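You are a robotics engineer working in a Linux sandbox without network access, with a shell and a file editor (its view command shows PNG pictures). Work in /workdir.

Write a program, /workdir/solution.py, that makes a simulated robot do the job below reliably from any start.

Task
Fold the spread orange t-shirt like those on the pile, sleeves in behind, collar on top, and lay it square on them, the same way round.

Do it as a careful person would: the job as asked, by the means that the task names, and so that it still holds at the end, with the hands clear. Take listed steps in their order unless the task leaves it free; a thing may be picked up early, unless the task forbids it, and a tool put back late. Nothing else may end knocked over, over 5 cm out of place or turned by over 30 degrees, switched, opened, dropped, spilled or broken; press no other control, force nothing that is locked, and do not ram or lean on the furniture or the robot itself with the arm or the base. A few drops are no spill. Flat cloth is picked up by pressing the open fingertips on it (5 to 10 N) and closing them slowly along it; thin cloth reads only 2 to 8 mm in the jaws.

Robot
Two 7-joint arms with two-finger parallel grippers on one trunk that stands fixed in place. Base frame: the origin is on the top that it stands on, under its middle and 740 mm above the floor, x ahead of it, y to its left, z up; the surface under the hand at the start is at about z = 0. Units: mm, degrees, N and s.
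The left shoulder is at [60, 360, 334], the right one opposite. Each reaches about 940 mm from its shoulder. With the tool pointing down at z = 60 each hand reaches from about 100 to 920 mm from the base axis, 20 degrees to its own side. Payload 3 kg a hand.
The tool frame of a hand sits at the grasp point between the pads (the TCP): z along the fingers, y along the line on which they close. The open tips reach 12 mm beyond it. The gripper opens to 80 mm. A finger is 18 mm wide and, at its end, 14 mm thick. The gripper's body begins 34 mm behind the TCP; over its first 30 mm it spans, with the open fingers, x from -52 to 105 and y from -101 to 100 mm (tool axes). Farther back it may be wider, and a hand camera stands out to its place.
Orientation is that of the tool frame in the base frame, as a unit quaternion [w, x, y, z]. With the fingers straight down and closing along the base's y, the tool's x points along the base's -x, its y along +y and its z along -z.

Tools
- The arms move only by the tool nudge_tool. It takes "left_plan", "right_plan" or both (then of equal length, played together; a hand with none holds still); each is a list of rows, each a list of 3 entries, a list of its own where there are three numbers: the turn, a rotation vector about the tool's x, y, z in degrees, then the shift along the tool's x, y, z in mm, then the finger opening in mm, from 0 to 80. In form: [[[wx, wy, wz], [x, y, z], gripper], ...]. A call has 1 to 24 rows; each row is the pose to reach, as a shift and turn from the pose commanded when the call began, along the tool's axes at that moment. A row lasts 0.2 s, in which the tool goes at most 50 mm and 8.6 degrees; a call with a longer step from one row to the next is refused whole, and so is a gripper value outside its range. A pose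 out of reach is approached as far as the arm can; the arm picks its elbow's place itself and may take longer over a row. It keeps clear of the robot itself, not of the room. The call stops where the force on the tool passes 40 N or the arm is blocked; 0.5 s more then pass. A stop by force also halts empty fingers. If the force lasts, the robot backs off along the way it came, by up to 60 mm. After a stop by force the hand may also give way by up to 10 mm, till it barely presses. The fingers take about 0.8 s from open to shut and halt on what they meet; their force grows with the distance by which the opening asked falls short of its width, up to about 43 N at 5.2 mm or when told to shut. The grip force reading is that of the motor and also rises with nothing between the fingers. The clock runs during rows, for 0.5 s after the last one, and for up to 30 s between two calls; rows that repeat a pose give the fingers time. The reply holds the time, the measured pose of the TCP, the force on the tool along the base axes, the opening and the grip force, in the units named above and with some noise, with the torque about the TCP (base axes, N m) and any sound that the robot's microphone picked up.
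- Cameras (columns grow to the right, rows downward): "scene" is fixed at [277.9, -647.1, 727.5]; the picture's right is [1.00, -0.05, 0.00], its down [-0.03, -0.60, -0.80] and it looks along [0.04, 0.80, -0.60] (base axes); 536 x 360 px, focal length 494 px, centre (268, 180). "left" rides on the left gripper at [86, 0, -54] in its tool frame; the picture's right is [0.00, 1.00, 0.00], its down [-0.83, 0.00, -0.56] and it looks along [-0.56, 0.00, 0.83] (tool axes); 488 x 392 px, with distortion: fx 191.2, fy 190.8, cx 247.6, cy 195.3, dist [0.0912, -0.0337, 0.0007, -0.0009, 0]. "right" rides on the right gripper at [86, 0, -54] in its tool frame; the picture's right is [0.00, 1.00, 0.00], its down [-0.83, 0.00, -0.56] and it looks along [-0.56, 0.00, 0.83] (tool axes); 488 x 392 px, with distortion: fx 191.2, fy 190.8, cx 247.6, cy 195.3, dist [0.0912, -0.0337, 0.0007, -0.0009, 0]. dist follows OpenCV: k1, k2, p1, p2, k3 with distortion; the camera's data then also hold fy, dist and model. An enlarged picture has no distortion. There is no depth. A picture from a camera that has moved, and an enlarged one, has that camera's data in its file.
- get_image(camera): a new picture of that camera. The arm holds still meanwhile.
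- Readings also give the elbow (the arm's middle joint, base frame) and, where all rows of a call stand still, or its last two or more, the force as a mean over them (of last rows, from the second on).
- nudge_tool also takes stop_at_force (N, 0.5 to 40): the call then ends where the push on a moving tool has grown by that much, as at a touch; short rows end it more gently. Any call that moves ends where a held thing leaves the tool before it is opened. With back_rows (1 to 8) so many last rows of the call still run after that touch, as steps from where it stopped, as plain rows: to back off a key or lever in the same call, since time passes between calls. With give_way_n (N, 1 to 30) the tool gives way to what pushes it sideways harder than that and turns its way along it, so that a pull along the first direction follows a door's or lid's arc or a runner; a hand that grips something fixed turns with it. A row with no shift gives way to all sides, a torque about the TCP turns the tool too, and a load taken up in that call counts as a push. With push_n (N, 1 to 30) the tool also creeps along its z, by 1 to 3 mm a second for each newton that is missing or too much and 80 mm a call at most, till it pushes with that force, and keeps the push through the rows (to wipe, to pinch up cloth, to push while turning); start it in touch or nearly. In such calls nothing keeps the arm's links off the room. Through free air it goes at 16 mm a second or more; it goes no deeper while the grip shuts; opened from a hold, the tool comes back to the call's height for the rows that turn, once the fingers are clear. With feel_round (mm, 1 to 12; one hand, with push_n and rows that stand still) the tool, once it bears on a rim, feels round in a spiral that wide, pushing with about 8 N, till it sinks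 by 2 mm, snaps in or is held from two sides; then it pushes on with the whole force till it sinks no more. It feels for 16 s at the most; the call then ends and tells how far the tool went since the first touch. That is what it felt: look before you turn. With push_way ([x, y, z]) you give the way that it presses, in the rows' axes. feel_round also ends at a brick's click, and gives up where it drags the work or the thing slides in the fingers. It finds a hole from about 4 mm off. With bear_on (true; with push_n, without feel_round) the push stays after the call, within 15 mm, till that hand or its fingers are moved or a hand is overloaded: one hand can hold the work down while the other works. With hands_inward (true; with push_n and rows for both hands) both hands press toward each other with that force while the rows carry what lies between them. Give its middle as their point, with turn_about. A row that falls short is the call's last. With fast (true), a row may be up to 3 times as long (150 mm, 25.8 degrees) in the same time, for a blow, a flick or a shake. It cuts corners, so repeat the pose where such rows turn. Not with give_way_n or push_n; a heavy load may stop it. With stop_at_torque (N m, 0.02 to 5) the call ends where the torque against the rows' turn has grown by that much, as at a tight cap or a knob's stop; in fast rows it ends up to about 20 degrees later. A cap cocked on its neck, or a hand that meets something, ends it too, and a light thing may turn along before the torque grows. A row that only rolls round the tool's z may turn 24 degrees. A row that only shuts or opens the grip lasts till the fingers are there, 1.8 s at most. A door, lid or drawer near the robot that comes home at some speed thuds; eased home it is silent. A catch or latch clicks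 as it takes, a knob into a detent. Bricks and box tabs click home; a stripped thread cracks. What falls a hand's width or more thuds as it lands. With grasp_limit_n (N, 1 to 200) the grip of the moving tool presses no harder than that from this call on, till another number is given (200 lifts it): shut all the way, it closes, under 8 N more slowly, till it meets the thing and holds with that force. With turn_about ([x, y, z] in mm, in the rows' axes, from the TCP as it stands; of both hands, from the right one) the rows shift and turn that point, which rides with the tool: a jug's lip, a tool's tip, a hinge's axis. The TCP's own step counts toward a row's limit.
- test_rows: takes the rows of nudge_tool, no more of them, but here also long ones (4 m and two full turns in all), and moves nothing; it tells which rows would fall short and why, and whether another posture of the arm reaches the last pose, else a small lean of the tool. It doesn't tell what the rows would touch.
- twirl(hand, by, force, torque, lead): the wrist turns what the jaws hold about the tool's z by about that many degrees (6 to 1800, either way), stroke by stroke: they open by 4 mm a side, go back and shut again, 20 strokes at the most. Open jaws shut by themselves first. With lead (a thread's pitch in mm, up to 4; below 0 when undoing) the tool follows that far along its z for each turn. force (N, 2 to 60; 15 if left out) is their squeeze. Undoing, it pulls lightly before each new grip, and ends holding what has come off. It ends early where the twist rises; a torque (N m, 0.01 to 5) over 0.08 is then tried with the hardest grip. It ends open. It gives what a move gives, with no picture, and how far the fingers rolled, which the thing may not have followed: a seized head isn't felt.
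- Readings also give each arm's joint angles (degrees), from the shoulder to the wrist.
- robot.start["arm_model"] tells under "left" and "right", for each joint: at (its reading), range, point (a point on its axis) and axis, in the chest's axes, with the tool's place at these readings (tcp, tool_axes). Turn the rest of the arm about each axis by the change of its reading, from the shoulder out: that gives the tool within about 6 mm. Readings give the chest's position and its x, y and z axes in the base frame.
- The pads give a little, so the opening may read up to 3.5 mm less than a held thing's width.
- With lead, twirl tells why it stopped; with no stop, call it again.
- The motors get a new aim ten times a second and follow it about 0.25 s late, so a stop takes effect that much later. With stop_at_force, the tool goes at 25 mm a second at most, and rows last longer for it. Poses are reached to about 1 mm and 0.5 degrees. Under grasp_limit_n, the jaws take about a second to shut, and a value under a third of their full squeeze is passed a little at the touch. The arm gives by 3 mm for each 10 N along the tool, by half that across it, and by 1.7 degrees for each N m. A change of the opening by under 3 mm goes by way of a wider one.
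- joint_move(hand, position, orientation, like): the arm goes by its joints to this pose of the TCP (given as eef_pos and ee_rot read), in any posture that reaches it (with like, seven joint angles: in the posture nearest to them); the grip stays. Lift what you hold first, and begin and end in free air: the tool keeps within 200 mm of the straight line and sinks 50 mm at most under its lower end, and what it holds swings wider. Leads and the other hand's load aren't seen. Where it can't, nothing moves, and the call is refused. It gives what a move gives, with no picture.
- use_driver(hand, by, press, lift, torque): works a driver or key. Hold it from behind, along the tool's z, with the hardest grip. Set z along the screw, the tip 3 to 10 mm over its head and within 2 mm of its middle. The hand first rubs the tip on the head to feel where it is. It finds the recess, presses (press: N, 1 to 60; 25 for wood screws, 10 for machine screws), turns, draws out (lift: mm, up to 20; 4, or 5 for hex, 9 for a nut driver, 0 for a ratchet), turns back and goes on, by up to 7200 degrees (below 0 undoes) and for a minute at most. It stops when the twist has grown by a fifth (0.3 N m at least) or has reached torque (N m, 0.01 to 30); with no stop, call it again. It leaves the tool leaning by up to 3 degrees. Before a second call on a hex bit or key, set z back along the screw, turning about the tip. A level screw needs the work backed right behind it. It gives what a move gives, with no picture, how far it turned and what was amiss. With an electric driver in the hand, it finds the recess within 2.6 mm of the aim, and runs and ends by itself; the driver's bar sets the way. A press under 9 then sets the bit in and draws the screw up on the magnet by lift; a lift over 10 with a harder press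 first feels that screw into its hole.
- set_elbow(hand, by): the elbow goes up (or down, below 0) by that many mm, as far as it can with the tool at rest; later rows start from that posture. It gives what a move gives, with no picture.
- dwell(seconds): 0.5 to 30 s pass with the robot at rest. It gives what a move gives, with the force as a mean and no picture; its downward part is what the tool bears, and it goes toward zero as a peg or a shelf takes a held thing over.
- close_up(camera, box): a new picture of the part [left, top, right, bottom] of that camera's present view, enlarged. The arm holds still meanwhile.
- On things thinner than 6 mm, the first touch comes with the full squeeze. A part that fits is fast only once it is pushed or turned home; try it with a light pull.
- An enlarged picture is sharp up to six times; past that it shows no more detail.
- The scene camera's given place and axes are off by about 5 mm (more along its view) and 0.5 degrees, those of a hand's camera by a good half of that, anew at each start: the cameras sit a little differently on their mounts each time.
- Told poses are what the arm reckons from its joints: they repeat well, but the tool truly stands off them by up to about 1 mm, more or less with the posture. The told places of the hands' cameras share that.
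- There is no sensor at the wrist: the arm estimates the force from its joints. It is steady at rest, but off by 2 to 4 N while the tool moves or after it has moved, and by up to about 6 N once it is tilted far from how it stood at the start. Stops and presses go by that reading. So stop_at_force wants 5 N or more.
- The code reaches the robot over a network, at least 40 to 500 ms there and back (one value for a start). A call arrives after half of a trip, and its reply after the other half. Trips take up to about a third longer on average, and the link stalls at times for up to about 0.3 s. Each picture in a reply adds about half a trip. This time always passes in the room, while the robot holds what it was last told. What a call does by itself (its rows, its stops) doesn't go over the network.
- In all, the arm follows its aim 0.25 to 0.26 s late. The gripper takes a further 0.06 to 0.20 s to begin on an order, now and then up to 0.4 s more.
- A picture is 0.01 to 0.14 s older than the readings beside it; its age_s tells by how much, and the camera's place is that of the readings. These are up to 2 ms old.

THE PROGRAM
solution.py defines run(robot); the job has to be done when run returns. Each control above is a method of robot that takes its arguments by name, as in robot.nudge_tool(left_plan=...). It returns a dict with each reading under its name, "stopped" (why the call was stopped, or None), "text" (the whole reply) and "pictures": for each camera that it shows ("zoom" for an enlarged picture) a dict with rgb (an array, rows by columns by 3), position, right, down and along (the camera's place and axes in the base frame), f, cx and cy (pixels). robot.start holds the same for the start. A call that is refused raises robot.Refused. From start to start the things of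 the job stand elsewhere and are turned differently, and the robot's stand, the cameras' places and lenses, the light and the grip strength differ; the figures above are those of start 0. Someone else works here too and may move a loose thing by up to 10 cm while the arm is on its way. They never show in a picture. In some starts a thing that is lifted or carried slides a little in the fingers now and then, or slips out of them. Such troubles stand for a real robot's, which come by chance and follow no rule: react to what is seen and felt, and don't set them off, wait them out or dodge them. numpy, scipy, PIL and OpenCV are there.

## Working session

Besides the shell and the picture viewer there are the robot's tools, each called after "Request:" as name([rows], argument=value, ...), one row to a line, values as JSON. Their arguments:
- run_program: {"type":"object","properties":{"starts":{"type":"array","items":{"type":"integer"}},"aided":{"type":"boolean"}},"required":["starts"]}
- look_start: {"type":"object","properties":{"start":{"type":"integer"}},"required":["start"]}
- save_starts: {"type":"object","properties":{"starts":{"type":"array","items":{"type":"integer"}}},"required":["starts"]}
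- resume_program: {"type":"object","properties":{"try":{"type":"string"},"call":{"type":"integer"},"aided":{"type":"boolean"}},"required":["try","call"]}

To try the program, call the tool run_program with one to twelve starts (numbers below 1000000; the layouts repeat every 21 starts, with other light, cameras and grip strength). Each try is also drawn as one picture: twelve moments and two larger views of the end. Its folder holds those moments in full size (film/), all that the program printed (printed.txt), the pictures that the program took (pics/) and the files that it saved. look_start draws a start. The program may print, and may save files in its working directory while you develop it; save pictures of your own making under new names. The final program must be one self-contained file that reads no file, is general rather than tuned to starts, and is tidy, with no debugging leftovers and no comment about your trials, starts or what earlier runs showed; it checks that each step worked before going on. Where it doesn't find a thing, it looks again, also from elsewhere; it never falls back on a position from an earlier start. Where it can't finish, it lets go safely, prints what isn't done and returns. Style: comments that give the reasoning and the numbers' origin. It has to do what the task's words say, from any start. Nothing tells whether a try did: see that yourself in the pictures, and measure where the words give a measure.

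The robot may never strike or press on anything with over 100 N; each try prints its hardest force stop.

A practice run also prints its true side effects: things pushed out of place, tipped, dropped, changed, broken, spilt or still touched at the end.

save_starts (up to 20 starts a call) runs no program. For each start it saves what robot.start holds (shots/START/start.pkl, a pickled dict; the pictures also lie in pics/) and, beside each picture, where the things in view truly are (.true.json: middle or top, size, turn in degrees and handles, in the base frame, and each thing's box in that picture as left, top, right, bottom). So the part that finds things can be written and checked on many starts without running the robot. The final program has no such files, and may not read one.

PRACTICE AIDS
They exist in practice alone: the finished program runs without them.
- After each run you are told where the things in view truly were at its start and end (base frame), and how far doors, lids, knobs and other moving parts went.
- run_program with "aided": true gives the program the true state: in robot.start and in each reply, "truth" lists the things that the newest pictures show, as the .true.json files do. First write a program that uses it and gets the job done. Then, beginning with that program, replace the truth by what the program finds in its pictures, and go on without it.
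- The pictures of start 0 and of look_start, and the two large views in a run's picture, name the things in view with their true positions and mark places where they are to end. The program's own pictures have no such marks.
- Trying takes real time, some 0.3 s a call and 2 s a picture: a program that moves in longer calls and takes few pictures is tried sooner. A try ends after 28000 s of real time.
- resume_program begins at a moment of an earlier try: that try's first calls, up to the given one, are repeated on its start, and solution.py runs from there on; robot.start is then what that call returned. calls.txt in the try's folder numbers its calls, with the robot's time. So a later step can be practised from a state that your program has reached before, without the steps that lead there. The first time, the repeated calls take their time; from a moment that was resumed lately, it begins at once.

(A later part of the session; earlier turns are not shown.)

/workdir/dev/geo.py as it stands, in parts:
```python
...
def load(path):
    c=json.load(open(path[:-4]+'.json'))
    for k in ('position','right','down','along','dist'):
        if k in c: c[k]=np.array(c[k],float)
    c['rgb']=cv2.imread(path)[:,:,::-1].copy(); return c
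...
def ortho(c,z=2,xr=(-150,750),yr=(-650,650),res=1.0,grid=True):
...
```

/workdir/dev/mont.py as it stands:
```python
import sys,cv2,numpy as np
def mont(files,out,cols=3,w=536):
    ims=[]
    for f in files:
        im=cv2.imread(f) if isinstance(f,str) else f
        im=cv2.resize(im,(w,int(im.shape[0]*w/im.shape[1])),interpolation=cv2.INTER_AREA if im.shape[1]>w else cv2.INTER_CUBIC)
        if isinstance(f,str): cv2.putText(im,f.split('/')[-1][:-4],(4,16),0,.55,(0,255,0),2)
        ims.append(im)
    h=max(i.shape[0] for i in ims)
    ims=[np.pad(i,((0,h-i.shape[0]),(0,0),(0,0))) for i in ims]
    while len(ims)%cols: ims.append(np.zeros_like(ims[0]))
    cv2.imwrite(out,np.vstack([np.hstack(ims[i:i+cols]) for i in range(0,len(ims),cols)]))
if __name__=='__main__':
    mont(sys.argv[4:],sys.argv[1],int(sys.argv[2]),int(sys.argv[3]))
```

```bash
cd /workdir; ls runs | tail -30; ls runs/016_start106 runs/016_start106/pics runs/016_start106/film; nproc; cat runs/016_start106/printed.txt | cut -c1-260 | tail -40
```

```text
002_start1
004_start18
005_start18
006_start18
007_start18
008_start18
009_start18
010_start18
011_start18
012_start18
013_start18
014_start106
014_start118
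015_start106
015_start118
015_start122
015_start128
016_start106
016_start118
016_start122
016_start128
016_start131
016_start135
017_start210
017_start211
017_start212
017_start213
runs/016_start106:
calls.txt
film
film.png
pics
printed.txt
solution.py

runs/016_start106/film:
00_0s.png
01_12s.png
02_26s.png
03_42s.png
04_54s.png
05_66s.png
06_79s.png
07_91s.png
08_106s.png
09_119s.png
10_132s.png
11_133s.png

runs/016_start106/pics:
000_left.json
000_left.png
000_right.json
000_right.png
000_scene.json
000_scene.png
002_right.json
002_right.png
005_left.json
005_left.png
008_left.json
008_left.png
009_right.json
009_right.png
013_left.json
013_left.png
021_right.json
021_right.png
024_left.json
024_left.png
036_right.json
036_right.png
038_left.json
038_left.png
050_right.json
050_right.png
054_left.json
054_left.png
063_right.json
063_right.png
067_left.json
067_left.png
076_left.json
076_left.png
084_scene.json
084_scene.png
089_left.json
089_left.png
090_zoom.json
090_zoom.png
091_scene.json
091_scene.png
2
[36] rows=1  t=71.1 real=491  | [145, 33, 28] F1.4 w30.6 g0.1 J[51, 16, 19, 163, -7, 3, 76] | [588, 40, 28] F0.3 w29.6 g0.3 J[27, 46, 10, 99, -13, 36, 46]
[37] rows=2  t=72.2 real=502  | [145, 32, 83] F-1.1 w30.6 g0.0 J[33, 2, 43, 166, 14, 15, 62] | [588, 40, 82] F0.9 w29.6 g0.1 J[26, 40, 12, 101, -11, 40, 44]
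[38] rows=11  t=75.2 real=507  | [461, 280, 280] F0.8 w79.6 g0.1 J[3, -20, 8, 148, 4, 52, 8] | [446, -28, 503] F0.4 w79.9 g0.1 J[18, 1, 18, 91, 11, 103, 38]
[39]   truth right [393.0, -51.0, 7.0] 22.0 [[132.0, -12.0, 2.0], [140.0, -99.0, 1.0], [516.0, -15.0, 1.0], [517.0, -99.0, 5.0]] [612.0, -41.0, 2.0]
B Frame(origin=array([128.60693436, -59.58894334]), yaw=np.float64(1.5955701305756596)) 494.1593006366035 [206. 206. 206. 205. 206. 206. 206. 208. 207. 208. 209. 209. 210. 210.
 211. 209. 209. 209. 210. 211. 211. 212. 212. 212. 212.] (np.float64(328.1334751938355), np.float64(3.749716269255477))
[40] rows=13  t=78.9 real=513  | [331, 60, 189] F-0.4 w79.6 g0.1 J[18, -12, 32, 154, 10, 36, 41] | [560, -31, 299] F2.2 w79.9 g0.1 J[14, 11, 20, 110, -4, 60, -54]
[41] rows=13  t=82.2 real=517  | [199, -58, 109] F0.5 w79.6 g0.0 J[28, 11, 40, 148, -18, 24, 86] | [553, -48, 111] F-0.8 w79.9 g0.0 J[5, 28, 27, 120, -21, 37, -135]
[42]   truth left [393.0, -51.0, 7.0] 22.0 [[132.0, -12.0, 2.0], [140.0, -99.0, 1.0], [516.0, -15.0, 1.0], [517.0, -99.0, 5.0]] [612.0, -41.0, 2.0]
[43] rows=3  t=83.9 real=531  | [198, -58, 21] F1.2 w79.6 g0.1 J[42, 26, 22, 144, -40, 15, 102] | [552, -48, 20] F0.7 w79.9 g0.0 J[10, 40, 21, 117, -28, 29, -130]
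[44] rows=3 P t=85.2 real=557  | [198, -57, 17] F3.1 w79.6 g0.0 J[43, 27, 21, 143, -40, 14, 103] | [553, -48, 17] F7.2 w79.9 g0.0 J[10, 40, 21, 116, -28, 29, -130]
[45] rows=3 P t=86.4 real=591  | [198, -57, 17] F7.5 w79.6 g0.1 J[43, 27, 21, 143, -40, 14, 103] | [553, -48, 17] F7.0 w79.9 g0.1 J[10, 40, 21, 116, -28, 29, -130]
[46] rows=20 P t=91.0 real=690  | [420, 167, 17] F3.8 w79.6 g0.0 J[-9, 27, 27, 147, -53, 15, -23] | [421, -187, 17] F5.4 w79.9 g0.0 J[22, 22, 2, 153, -7, 6, -59]
[47] rows=2  t=92.3 real=706  | [420, 168, 86] F0.1 w79.6 g0.0 J[-26, 14, 48, 153, -31, 20, -40] | [419, -187, 85] F0.2 w79.9 g0.0 J[18, 8, 7, 156, -3, 16, -62]
[48] rows=13  t=95.5 real=710  | [460, 280, 279] F-1.4 w79.6 g0.0 J[-40, -31, 50, 147, 28, 58, -11] | [487, -10, 502] F-0.9 w79.9 g0.1 J[24, 10, 13, 79, 9, 106, 38]
[49]   truth right [421.0, -28.0, 6.0] 21.0 [[466.0, 227.0, 2.0], [377.0, 226.0, 1.0], [456.0, -155.0, 1.0], [371.0, -151.0, 5.0]] [427.0, -248.0, 2.0]
T Frame(origin=array([417.03401086, 234.25942645]), yaw=np.float64(-89.55785485141254)) 493.88947404915666 [207. 207. 207. 207. 207. 207. 207. 208. 208. 209. 208. 208. 210. 210.
 210. 210. 208. 210. 210. 211. 212. 213. 213. 213. 213.] (np.float64(327.38493554542487), np.float64(4.186115705771179))
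[50] rows=14  t=99.3 real=716  | [460, 280, 281] F-0.7 w75.5 g0.0 J[-40, -32, 50, 147, 28, 58, -11] | [527, -9, 313] F0.4 w76.2 g0.0 J[20, 8, 18, 112, -4, 61, -63]
[51] rows=14  t=102.9 real=720  | [344, -12, 129] F0.3 w75.5 g0.0 J[-41, -40, 105, 144, 58, 31, 18] | [495, -10, 130] F0.3 w76.2 g0.1 J[13, 30, 24, 110, 2, 61, -145]
[52]   truth left [421.0, -28.0, 6.0] 21.0 [[466.0, 227.0, 2.0], [377.0, 226.0, 1.0], [456.0, -155.0, 1.0], [371.0, -151.0, 5.0]] [427.0, -248.0, 2.0]
[53] rows=3  t=104.4 real=728  | [342, -12, 22] F1.5 w75.5 g0.0 J[-60, -47, 130, 137, 76, 22, 7] | [495, -9, 22] F1.5 w76.2 g0.2 J[15, 43, 22, 107, -3, 52, -145]
[54] rows=3 P t=105.6 real=747  | [344, -11, 20] F1.3 w75.5 g0.0 J[-61, -48, 130, 137, 77, 22, 7] | [494, -9, 19] F6.1 w76.2 g0.1 J[15, 43, 22, 108, -3, 51, -145]
[55] rows=3 P t=106.9 real=774  | [344, -12, 18] F5.3 w75.5 g0.1 J[-61, -48, 130, 137, 77, 22, 6] | [494, -9, 19] F6.8 w76.2 g0.0 J[15, 43, 22, 108, -3, 51, -145]
[56] rows=1 P t=109.7 real=855  | [345, -11, 18] F7.3 w6.8 g32.8 J[-61, -48, 131, 137, 77, 22, 6] | [493, -9, 19] F7.5 w7.5 g33.7 J[15, 43, 22, 108, -3, 51, -145]
[57] rows=12  t=112.8 real=953  | [345, -13, 299] F-0.5 w6.8 g33.3 J[-19, -45, 70, 140, 40, 56, 25] | [494, -11, 298] F-1.3 w7.5 g33.2 J[8, 17, 30, 102, 6, 82, -144]
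[58] rows=20  t=118.2 real=1078  | [322, 521, 302] F0.8 w6.5 g33.3 J[-11, -42, -25, 158, -5, 68, -116] | [327, 372, 302] F-0.3 w7.1 g32.4 J[54, 34, 19, 83, -2, 42, -21]
[59]   truth left [324.0, 445.0, 201.0] 320.0 [[329.0, 392.0, 80.0], [333.0, 496.0, 80.0], [346.0, 444.0, 132.0], [331.0, 451.0, 148.0]] [299.0, 436.0, 83.0]
pile drift [ 2. -4.]
lean 35
[65] rows=20  t=123.8 real=1208  | [533, 523, 67] F3.4 w6.5 g32.7 J[2, 24, -21, 131, 37, 36, -140] | [536, 373, 68] F3.4 w7.1 g32.2 J[44, 79, 24, 42, 2, 34, -48]
[66]   truth scene [454.0, 447.0, 56.0] 89.0 [[358.0, 385.0, 53.0], [352.0, 499.0, 49.0], [389.0, 447.0, 50.0], [408.0, 444.0, 65.0]] [340.0, 441.0, 43.0]
[67] rows=1  t=126.0 real=1265  | [534, 523, 66] F-0.4 w49.6 g0.0 J[2, 25, -21, 131, 37, 36, -140] | [536, 374, 66] F3.5 w49.6 g0.0 J[45, 80, 24, 42, 2, 34, -48]
[68] rows=2  t=127.3 real=1286  | [539, 525, 136] F-1.1 w49.6 g0.1 J[4, 15, -25, 132, 28, 42, -132] | [541, 374, 136] F0.2 w50.0 g0.1 J[43, 71, 24, 49, 2, 36, -46]
[69] rows=15  t=131.8 real=1289  | [503, 449, 342] F0.0 w79.6 g0.0 J[12, -7, -22, 122, -5, 82, -7] | [479, -260, 280] F0.8 w79.9 g0.1 J[30, -17, -16, 144, -6, 52, 18]
[70]   truth left [453.0, 447.0, 55.0] 78.0 [[354.0, 386.0, 51.0], [350.0, 499.0, 49.0], [389.0, 446.0, 50.0], [405.0, 446.0, 60.0]] [337.0, 442.0, 43.0]
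final a -14.315508394437002 236.78091042148287 l -126.80255455478512 125.88220682692844 yaw -178.34290228303456 [215. 215. 212. 208. 213. 218. 220. 221. 223. 224. 226. 229. 230. 233.
 234. 236. 237. 240. 241. 244. 246. 249. 249. 250. 250.] logo (np.float64(73.0415987351927), np.float64(5.117252921885294)) pile's (np.float64(69.59785479881825), np.float64(8.026170580560066))
[71]   truth left [453.0, 447.0, 55.0] 78.0 [[354.0, 386.0, 51.0], [350.0, 499.0, 49.0], [389.0, 446.0, 50.0], [405.0, 446.0, 60.0]] [337.0, 442.0, 43.0]
[72]   truth scene [453.0, 447.0, 55.0] 78.0 [[354.0, 386.0, 51.0], [350.0, 499.0, 49.0], [389.0, 446.0, 50.0], [405.0, 446.0, 60.0]] [337.0, 442.0, 43.0]
```

View /workdir/runs/016_start106/film.png

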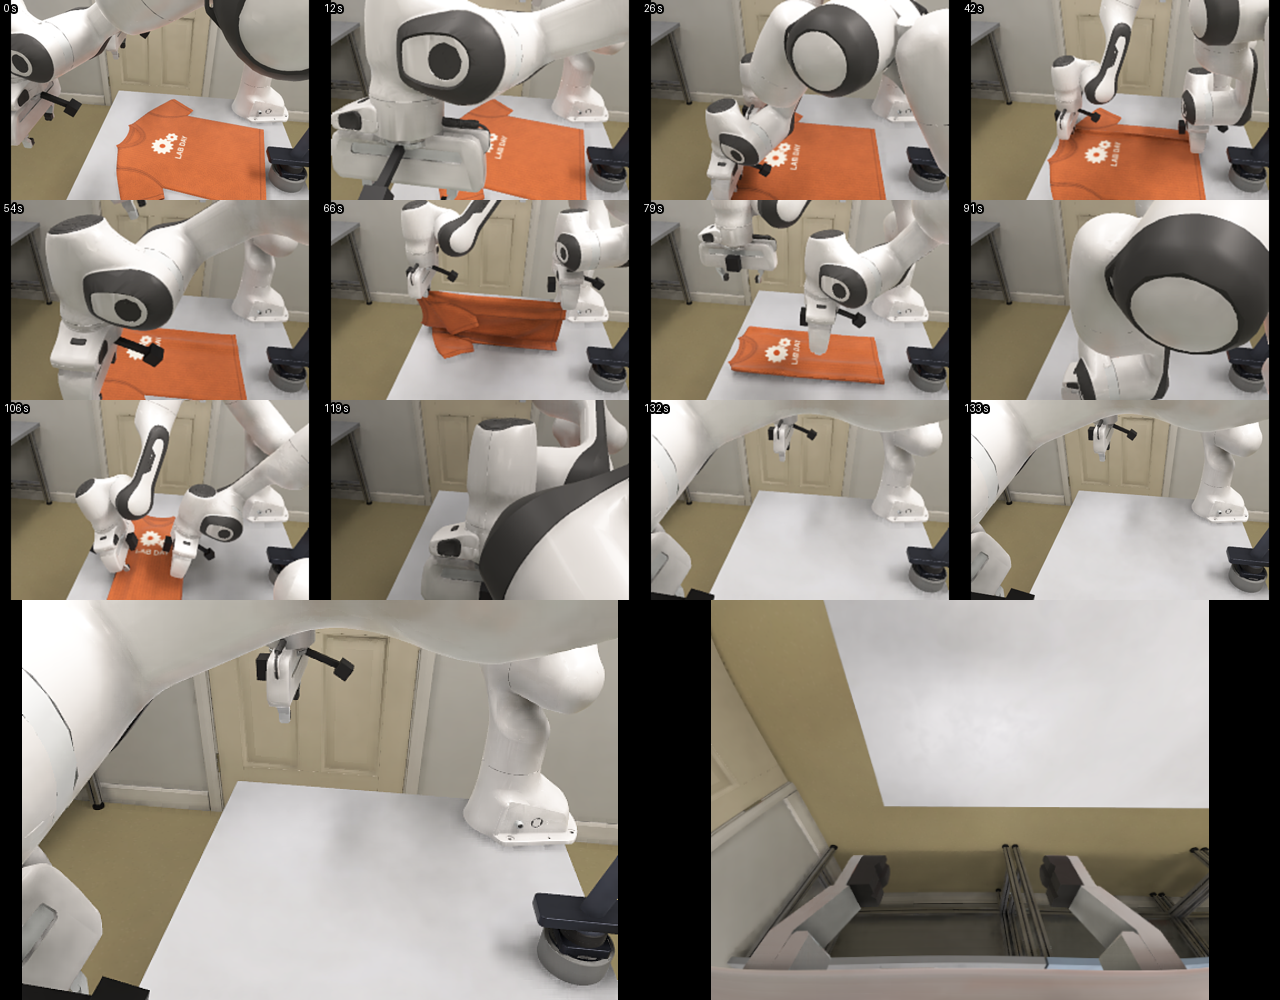

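```bash
cd /workdir; python3 dev/mont.py dev/m.png 3 500 runs/016_start{106,118,122,128,131,135}/pics/*_zoom.png; cat runs/016_start106/calls.txt | cut -c1-150 | sed -n 55,95p
```

```text
55 106.9 s nudge_tool
56 109.7 s nudge_tool
57 112.8 s nudge_tool
58 118.2 s nudge_tool
59 118.3 s get_image
60 118.6 s test_rows
61 118.7 s test_rows
62 118.8 s test_rows
63 119.0 s test_rows
64 119.1 s test_rows
65 123.8 s nudge_tool
66 124.0 s get_image
67 126.0 s nudge_tool
68 127.3 s nudge_tool
69 131.8 s nudge_tool
70 131.9 s get_image
71 132.2 s close_up
72 132.4 s get_image
```

View /workdir/dev/m.png

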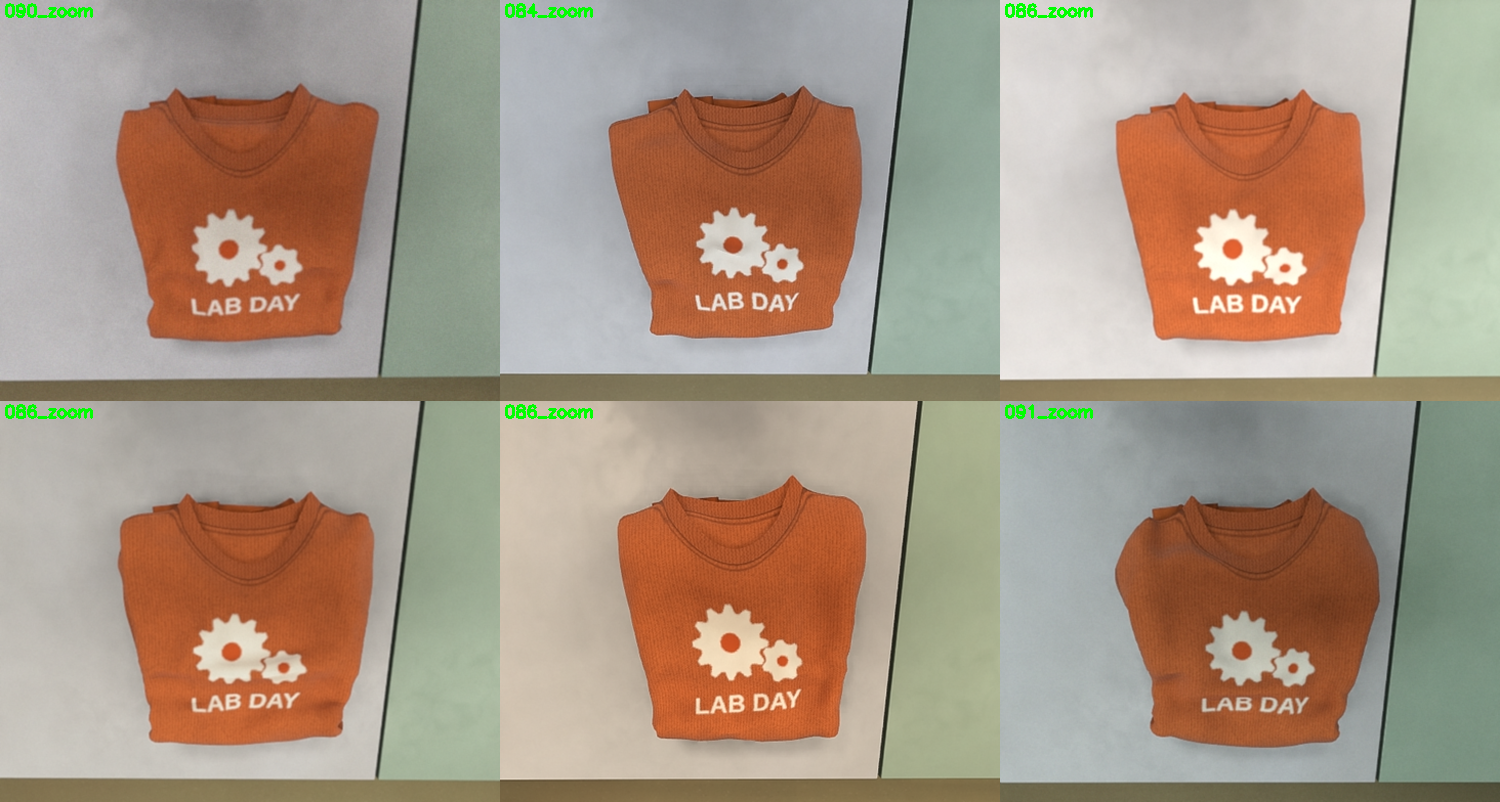

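```bash
cd /workdir; ls shots | head -30; cat shots/0/pics/*left.true.json 2>/dev/null | head -80 || ls shots/0; cat dev/geo.py | head -50
```

```text
0
1
10
11
12
13
14
15
16
17
18
19
2
20
3
4
5
6
7
8
9
{"time_s": 0.0, "things": [{"name": "spread orange t-shirt", "centre": [355.0, -4.0, 2.0], "corners": [[456.0, 281.0, 3.0], [80.0, 153.0, 2.0], [113.0, -210.0, 3.0], [507.0, -266.0, 3.0]], "top_z": 8.0, "own_corners": [[80.0, 153.0, 2.0], [113.0, -210.0, 3.0], [507.0, -266.0, 3.0], [456.0, 281.0, 3.0]], "lies_open": 1.0, "neck": [578.0, 17.0, 2.0], "box": [-18, -18, 314, 130]}, {"name": "folded orange t-shirt", "centre": [437.0, 446.0, 31.0], "size": [215.0, 244.0, 21.0], "yaw": 91.0, "tilt": 0, "foot_top_z": [21.0, 41.0], "box": [352, -18, 511, 103]}, {"name": "folded orange t-shirt", "centre": [440.0, 442.0, 10.0], "size": [215.0, 244.0, 21.0], "yaw": 89.0, "tilt": 0, "foot_top_z": [-2.0, 22.0], "box": [340, -18, 461, 106]}]}import json,cv2,numpy as np
def load(path):
    c=json.load(open(path[:-4]+'.json'))
    for k in ('position','right','down','along','dist'):
        if k in c: c[k]=np.array(c[k],float)
    c['rgb']=cv2.imread(path)[:,:,::-1].copy(); return c
def project(c,P):
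    d=np.asarray(P,float)-c['position']
    z=d@c['along']; x=(d@c['right'])/z; y=(d@c['down'])/z
    ok=z>1
    if c.get('dist') is not None:
        k1,k2,p1,p2,k3=c['dist']; r2=x*x+y*y; ok=ok&(r2<2.8)
        s=1+k1*r2+k2*r2*r2+k3*r2**3
        x,y=x*s+2*p1*x*y+p2*(r2+2*x*x),y*s+p1*(r2+2*y*y)+2*p2*x*y
    u=c['f']*x+c['cx']; v=c.get('fy',c['f'])*y+c['cy']
    return np.where(ok,u,-99),np.where(ok,v,-99)
def ortho(c,z=2,xr=(-150,750),yr=(-650,650),res=1.0,grid=True):
    xs=np.arange(xr[1],xr[0],-res); ys=np.arange(yr[1],yr[0],-res)
    X,Y=np.meshgrid(xs,ys,indexing='ij')
    u,v=project(c,np.dstack([X,Y,np.full_like(X,z,dtype=float)]))
    im=cv2.remap(c['rgb'],(u-.5).astype('f4'),(v-.5).astype('f4'),cv2.INTER_LINEAR)[:,:,::-1].copy()
    if grid:
        o=im.copy()
        for x in range(-200,900,100):
            r=int((xr[1]-x)/res); cv2.line(o,(0,r),(5000,r),(255,0,0),1); cv2.putText(im,str(x),(2,r-2),0,.45,(255,0,0),1);cv2.putText(o,str(x),(2,r-2),0,.45,(255,0,0),1)
        for y in range(-700,800,100):
            r=int((yr[1]-y)/res); cv2.line(o,(r,0),(r,5000),(255,0,0),1); cv2.putText(im,str(y),(r+2,12),0,.45,(255,0,0),1);cv2.putText(o,str(y),(r+2,12),0,.45,(255,0,0),1)
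        im=cv2.addWeighted(im,.65,o,.35,0)
    return im
```

```bash
cd /workdir; cat > dev/fin.py <<'E'
import sys,glob,cv2,numpy as np
sys.path.insert(0,'/workdir/dev')
from geo import *
from mont import mont
def view(f,z,label=''):
    c=load(f); im=ortho(c,z,(277,597),(286,606),res=1/1.2,grid=False)
    # true pile top outline
    fr=np.radians(1); R=np.array([[np.cos(fr),-np.sin(fr)],[np.sin(fr),np.cos(fr)]])
    P=np.array([[-122,-107.5],[122,-107.5],[122,107.5],[-122,107.5]])@R.T+(437,446)
    q=np.c_[(606-P[:,1])*1.2,(597-P[:,0])*1.2].astype(np.int32)
    cv2.polylines(im,[q],True,(255,0,0),1)
    im=cv2.rotate(im,cv2.ROTATE_180)
    cv2.putText(im,label,(4,16),0,.55,(0,120,0),2)
    return im
if __name__=='__main__':
    ims=[]
    for d in sys.argv[2:]:
        f=sorted(glob.glob(d+'/pics/*_zoom.png'))
        if not f: f=sorted(glob.glob(d+'/pics/*_left.png'))
        ims.append(view(f[-1],float(sys.argv[1]),d.split('/')[-1]))
    mont(ims,'/workdir/dev/m.png',4 if len(ims)>6 else 3,384)
E
python3 - <<'E'
import sys; sys.path.insert(0,'/workdir/dev')
from fin import *
ims=[view('runs/016_start106/pics/008_left.png',35,'pile')]
for s in (106,118,122,128,131,135):
    ims.append(view(sorted(glob.glob(f'runs/016_start{s}/pics/*_zoom.png'))[-1],55,str(s)))
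ims.append(cv2.resize(cv2.imread('runs/016_start106/pics/091_scene.png')[10:130,250:400],(384,307),interpolation=cv2.INTER_CUBIC))
mont(ims,'dev/m.png',4,384)
E
```

```text
(no output)
```

View /workdir/dev/m.png

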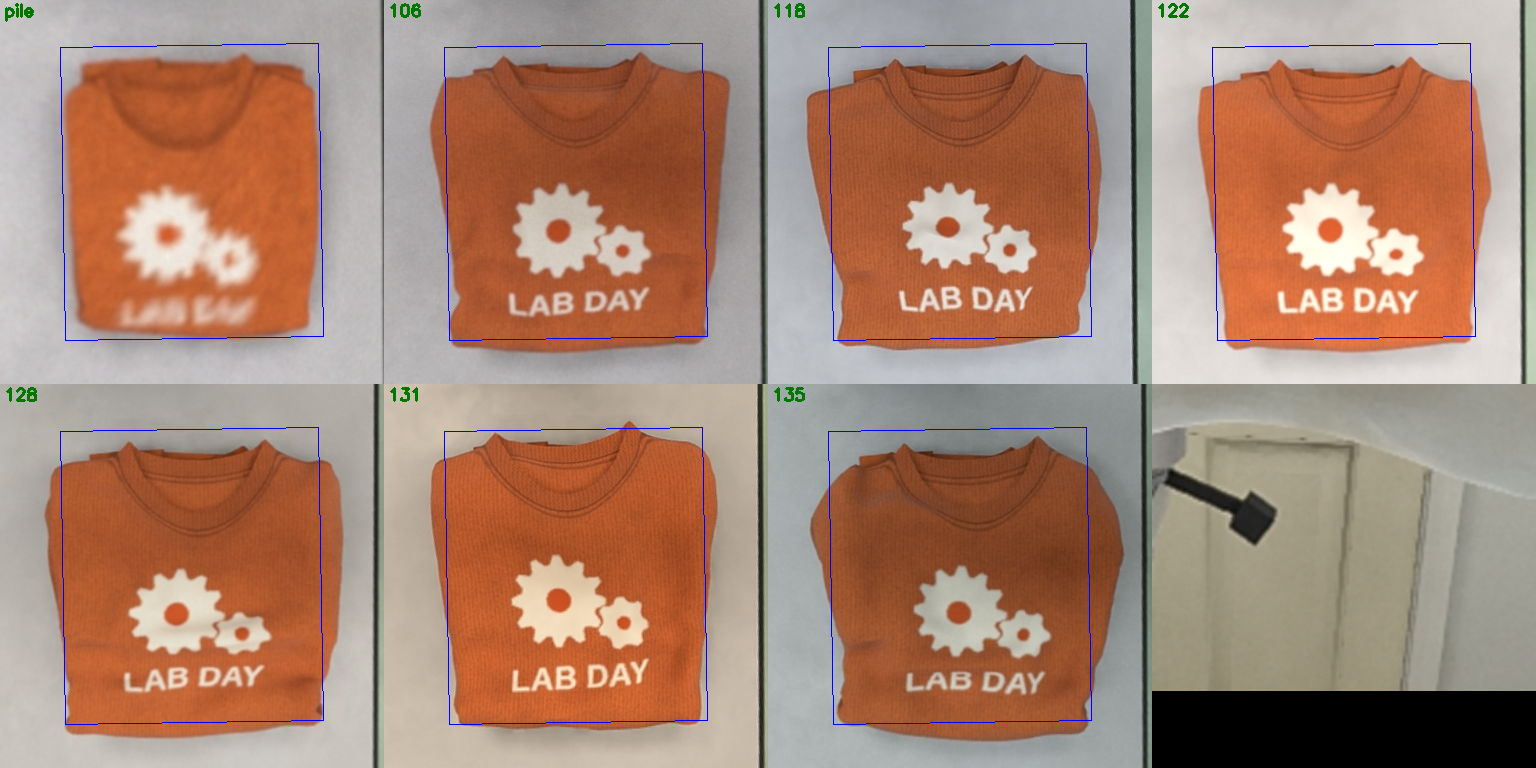

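```bash
cd /workdir; for s in 106 118 122 128 131 135; do echo == $s; grep -E "^(shirt|A |B |T |pile|left cam|right cam)" runs/016_start$s/printed.txt | cut -c1-130; done; cat dev/t1.py | head -40
```

```text
== 106
left camera off by [-2.7 -0. ]
right camera off by [0.2 1.3]
pile: 240 x 210 mm, 36 high, middle [438.6 447.6], yaw -179.1
shirt: 495 long, hem [ 51.9 -48.7], yaw -9.2
shirt: 492 long, hem [132.5 -38.2], yaw 0.3
A Frame(origin=array([ 127.20898287, -167.4223802 ]), yaw=np.float64(-0.5979592896590344)) [-0. -1.  0.  0.  0. -0. -0. -0.  0.  0
B Frame(origin=array([128.60693436, -59.58894334]), yaw=np.float64(1.5955701305756596)) 494.1593006366035 [206. 206. 206. 205. 206
T Frame(origin=array([417.03401086, 234.25942645]), yaw=np.float64(-89.55785485141254)) 493.88947404915666 [207. 207. 207. 207. 20
pile drift [ 2. -4.]
== 118
left camera off by [5.5 0.6]
right camera off by [0.8 4.8]
pile: 235 x 206 mm, 32 high, middle [439.  448.5], yaw -179.2
shirt: 496 long, hem [ 69.  -45.5], yaw 10.1
shirt: 494 long, hem [132.4 -32.6], yaw -0.4
A Frame(origin=array([ 127.3079492 , -165.47495333]), yaw=np.float64(-0.5876284162334682)) [ 2. -0.  0.  0.  0. -0. -0. -0. -1. -1
B Frame(origin=array([127.7569271 , -53.76988886]), yaw=np.float64(0.16150987392830907)) 495.4039513958468 [204. 206. 207. 207. 20
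T Frame(origin=array([416.04747767, 236.87649053]), yaw=np.float64(-89.39531765397685)) 496.49213785408307 [204. 205. 206. 206. 20
pile drift [ 0. -6.]
== 122
left camera off by [2.  1.6]
right camera off by [0.5 1.4]
pile: 238 x 210 mm, 32 high, middle [438.4 447.8], yaw -179.4
shirt: 493 long, hem [ 81.1 -45.2], yaw -4.2
shirt: 493 long, hem [131.6 -38.6], yaw 0.5
A Frame(origin=array([ 128., -172.]), yaw=np.float64(-3.0604030744298437e-16)) [1. 1. 1. 1. 1. 0. 0. 0. 0. 0. 0. 0. 0. 0. 0. 0. 0.
B Frame(origin=array([131.08435013, -62.95066312]), yaw=np.float64(1.2690027592504083)) 492.3222598934031 [203. 205. 206. 206. 207
T Frame(origin=array([418.69832559, 233.73551418]), yaw=np.float64(-89.66549251306533)) 492.0850266351921 [204. 205. 205. 205. 206
pile drift [ 2. -6.]
== 128
left camera off by [-0.3 -0.4]
right camera off by [-3.8 -1.1]
pile: 243 x 213 mm, 29 high, middle [437.8 447.8], yaw -179.6
shirt: 493 long, hem [ 62.4 -43.5], yaw 5.6
shirt: 491 long, hem [133.  -34.5], yaw 0.0
A Frame(origin=array([ 126.97862404, -167.59651021]), yaw=np.float64(-0.43936105649405843)) [-0.  1.  0.  0.  0. -1. -0. -0. -0. -
B Frame(origin=array([128.31360321, -55.60902689]), yaw=np.float64(0.8126515882877402)) 494.0212266754981 [216. 217. 217. 216. 215
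T Frame(origin=array([417.7799871 , 234.66643227]), yaw=np.float64(-89.7904852553006)) 493.49207068551254 [217. 217. 216. 217. 216
pile drift [ 6. -8.]
== 131
left camera off by [-1.5 -2.7]
right camera off by [-0.6  2.3]
pile: 239 x 209 mm, 39 high, middle [436.  446.9], yaw -179.3
shirt: 497 long, hem [107.3 -50.9], yaw 9.0
shirt: 496 long, hem [132.3 -31.5], yaw -0.3
A Frame(origin=array([ 127.88091894, -166.79582229]), yaw=np.float64(-0.46112307791811735)) [ 1.  0.  0.  0.  1.  1. -0. -0. -1. -
B Frame(origin=array([132.63376353, -48.03325075]), yaw=np.float64(-0.442999776644053)) 493.9646162746297 [198. 199. 201. 201. 202
T Frame(origin=array([419., 236.]), yaw=np.float64(-90.0)) 495.0 [198. 199. 200. 200. 202. 203. 203. 203. 204. 204. 204. 205. 205.
pile drift [ 2. -2.]
== 135
left camera off by [-1.3  4.4]
right camera off by [0.2 1.3]
pile: 234 x 206 mm, 40 high, middle [438.4 447.9], yaw -179.3
shirt: 499 long, hem [ 41.7 -36.9], yaw -5.5
shirt: 496 long, hem [134.  -36.5], yaw 0.0
A Frame(origin=array([ 128.59481339, -158.27869188]), yaw=np.float64(-1.708403524245003)) [-1. -0.  0. -0.  0. -0.  0. -0.  0.  1.
B Frame(origin=array([129.99355574, -43.97169484]), yaw=np.float64(-1.2102941687645739)) 497.4171728043721 [207. 208. 207. 207. 20
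T Frame(origin=array([418.9668974 , 240.58395746]), yaw=np.float64(-89.73226466015255)) 499.3123055523254 [209. 209. 207. 207. 207
pile drift [-2.  0.]
import sys,glob,time; sys.path.insert(0,'dev')
import geo, numpy as np
from main import *
for f in sorted(glob.glob('runs/00[58]*/pics/*right.png')+glob.glob('runs/011*/pics/*right.png')):
    p=geo.load(f)
    if p['position'][2]<400: continue
    t=time.time(); G=garments(p,4); print(f,p['position'],'%.2f'%(time.time()-t),[(int(g.area),g.middle.round(),None if g.logo is None else g.logo.round(1),g.whole) for g in G])
    g=G[0]
    for al in (.5,0):
        s=Shape(g,0 if '011' not in f else -90,al); print('  ',s.frame,round(s.length),s.right.round()[::3],s.left.round()[::3],np.round(s.frame.local(s.logo),1))
```

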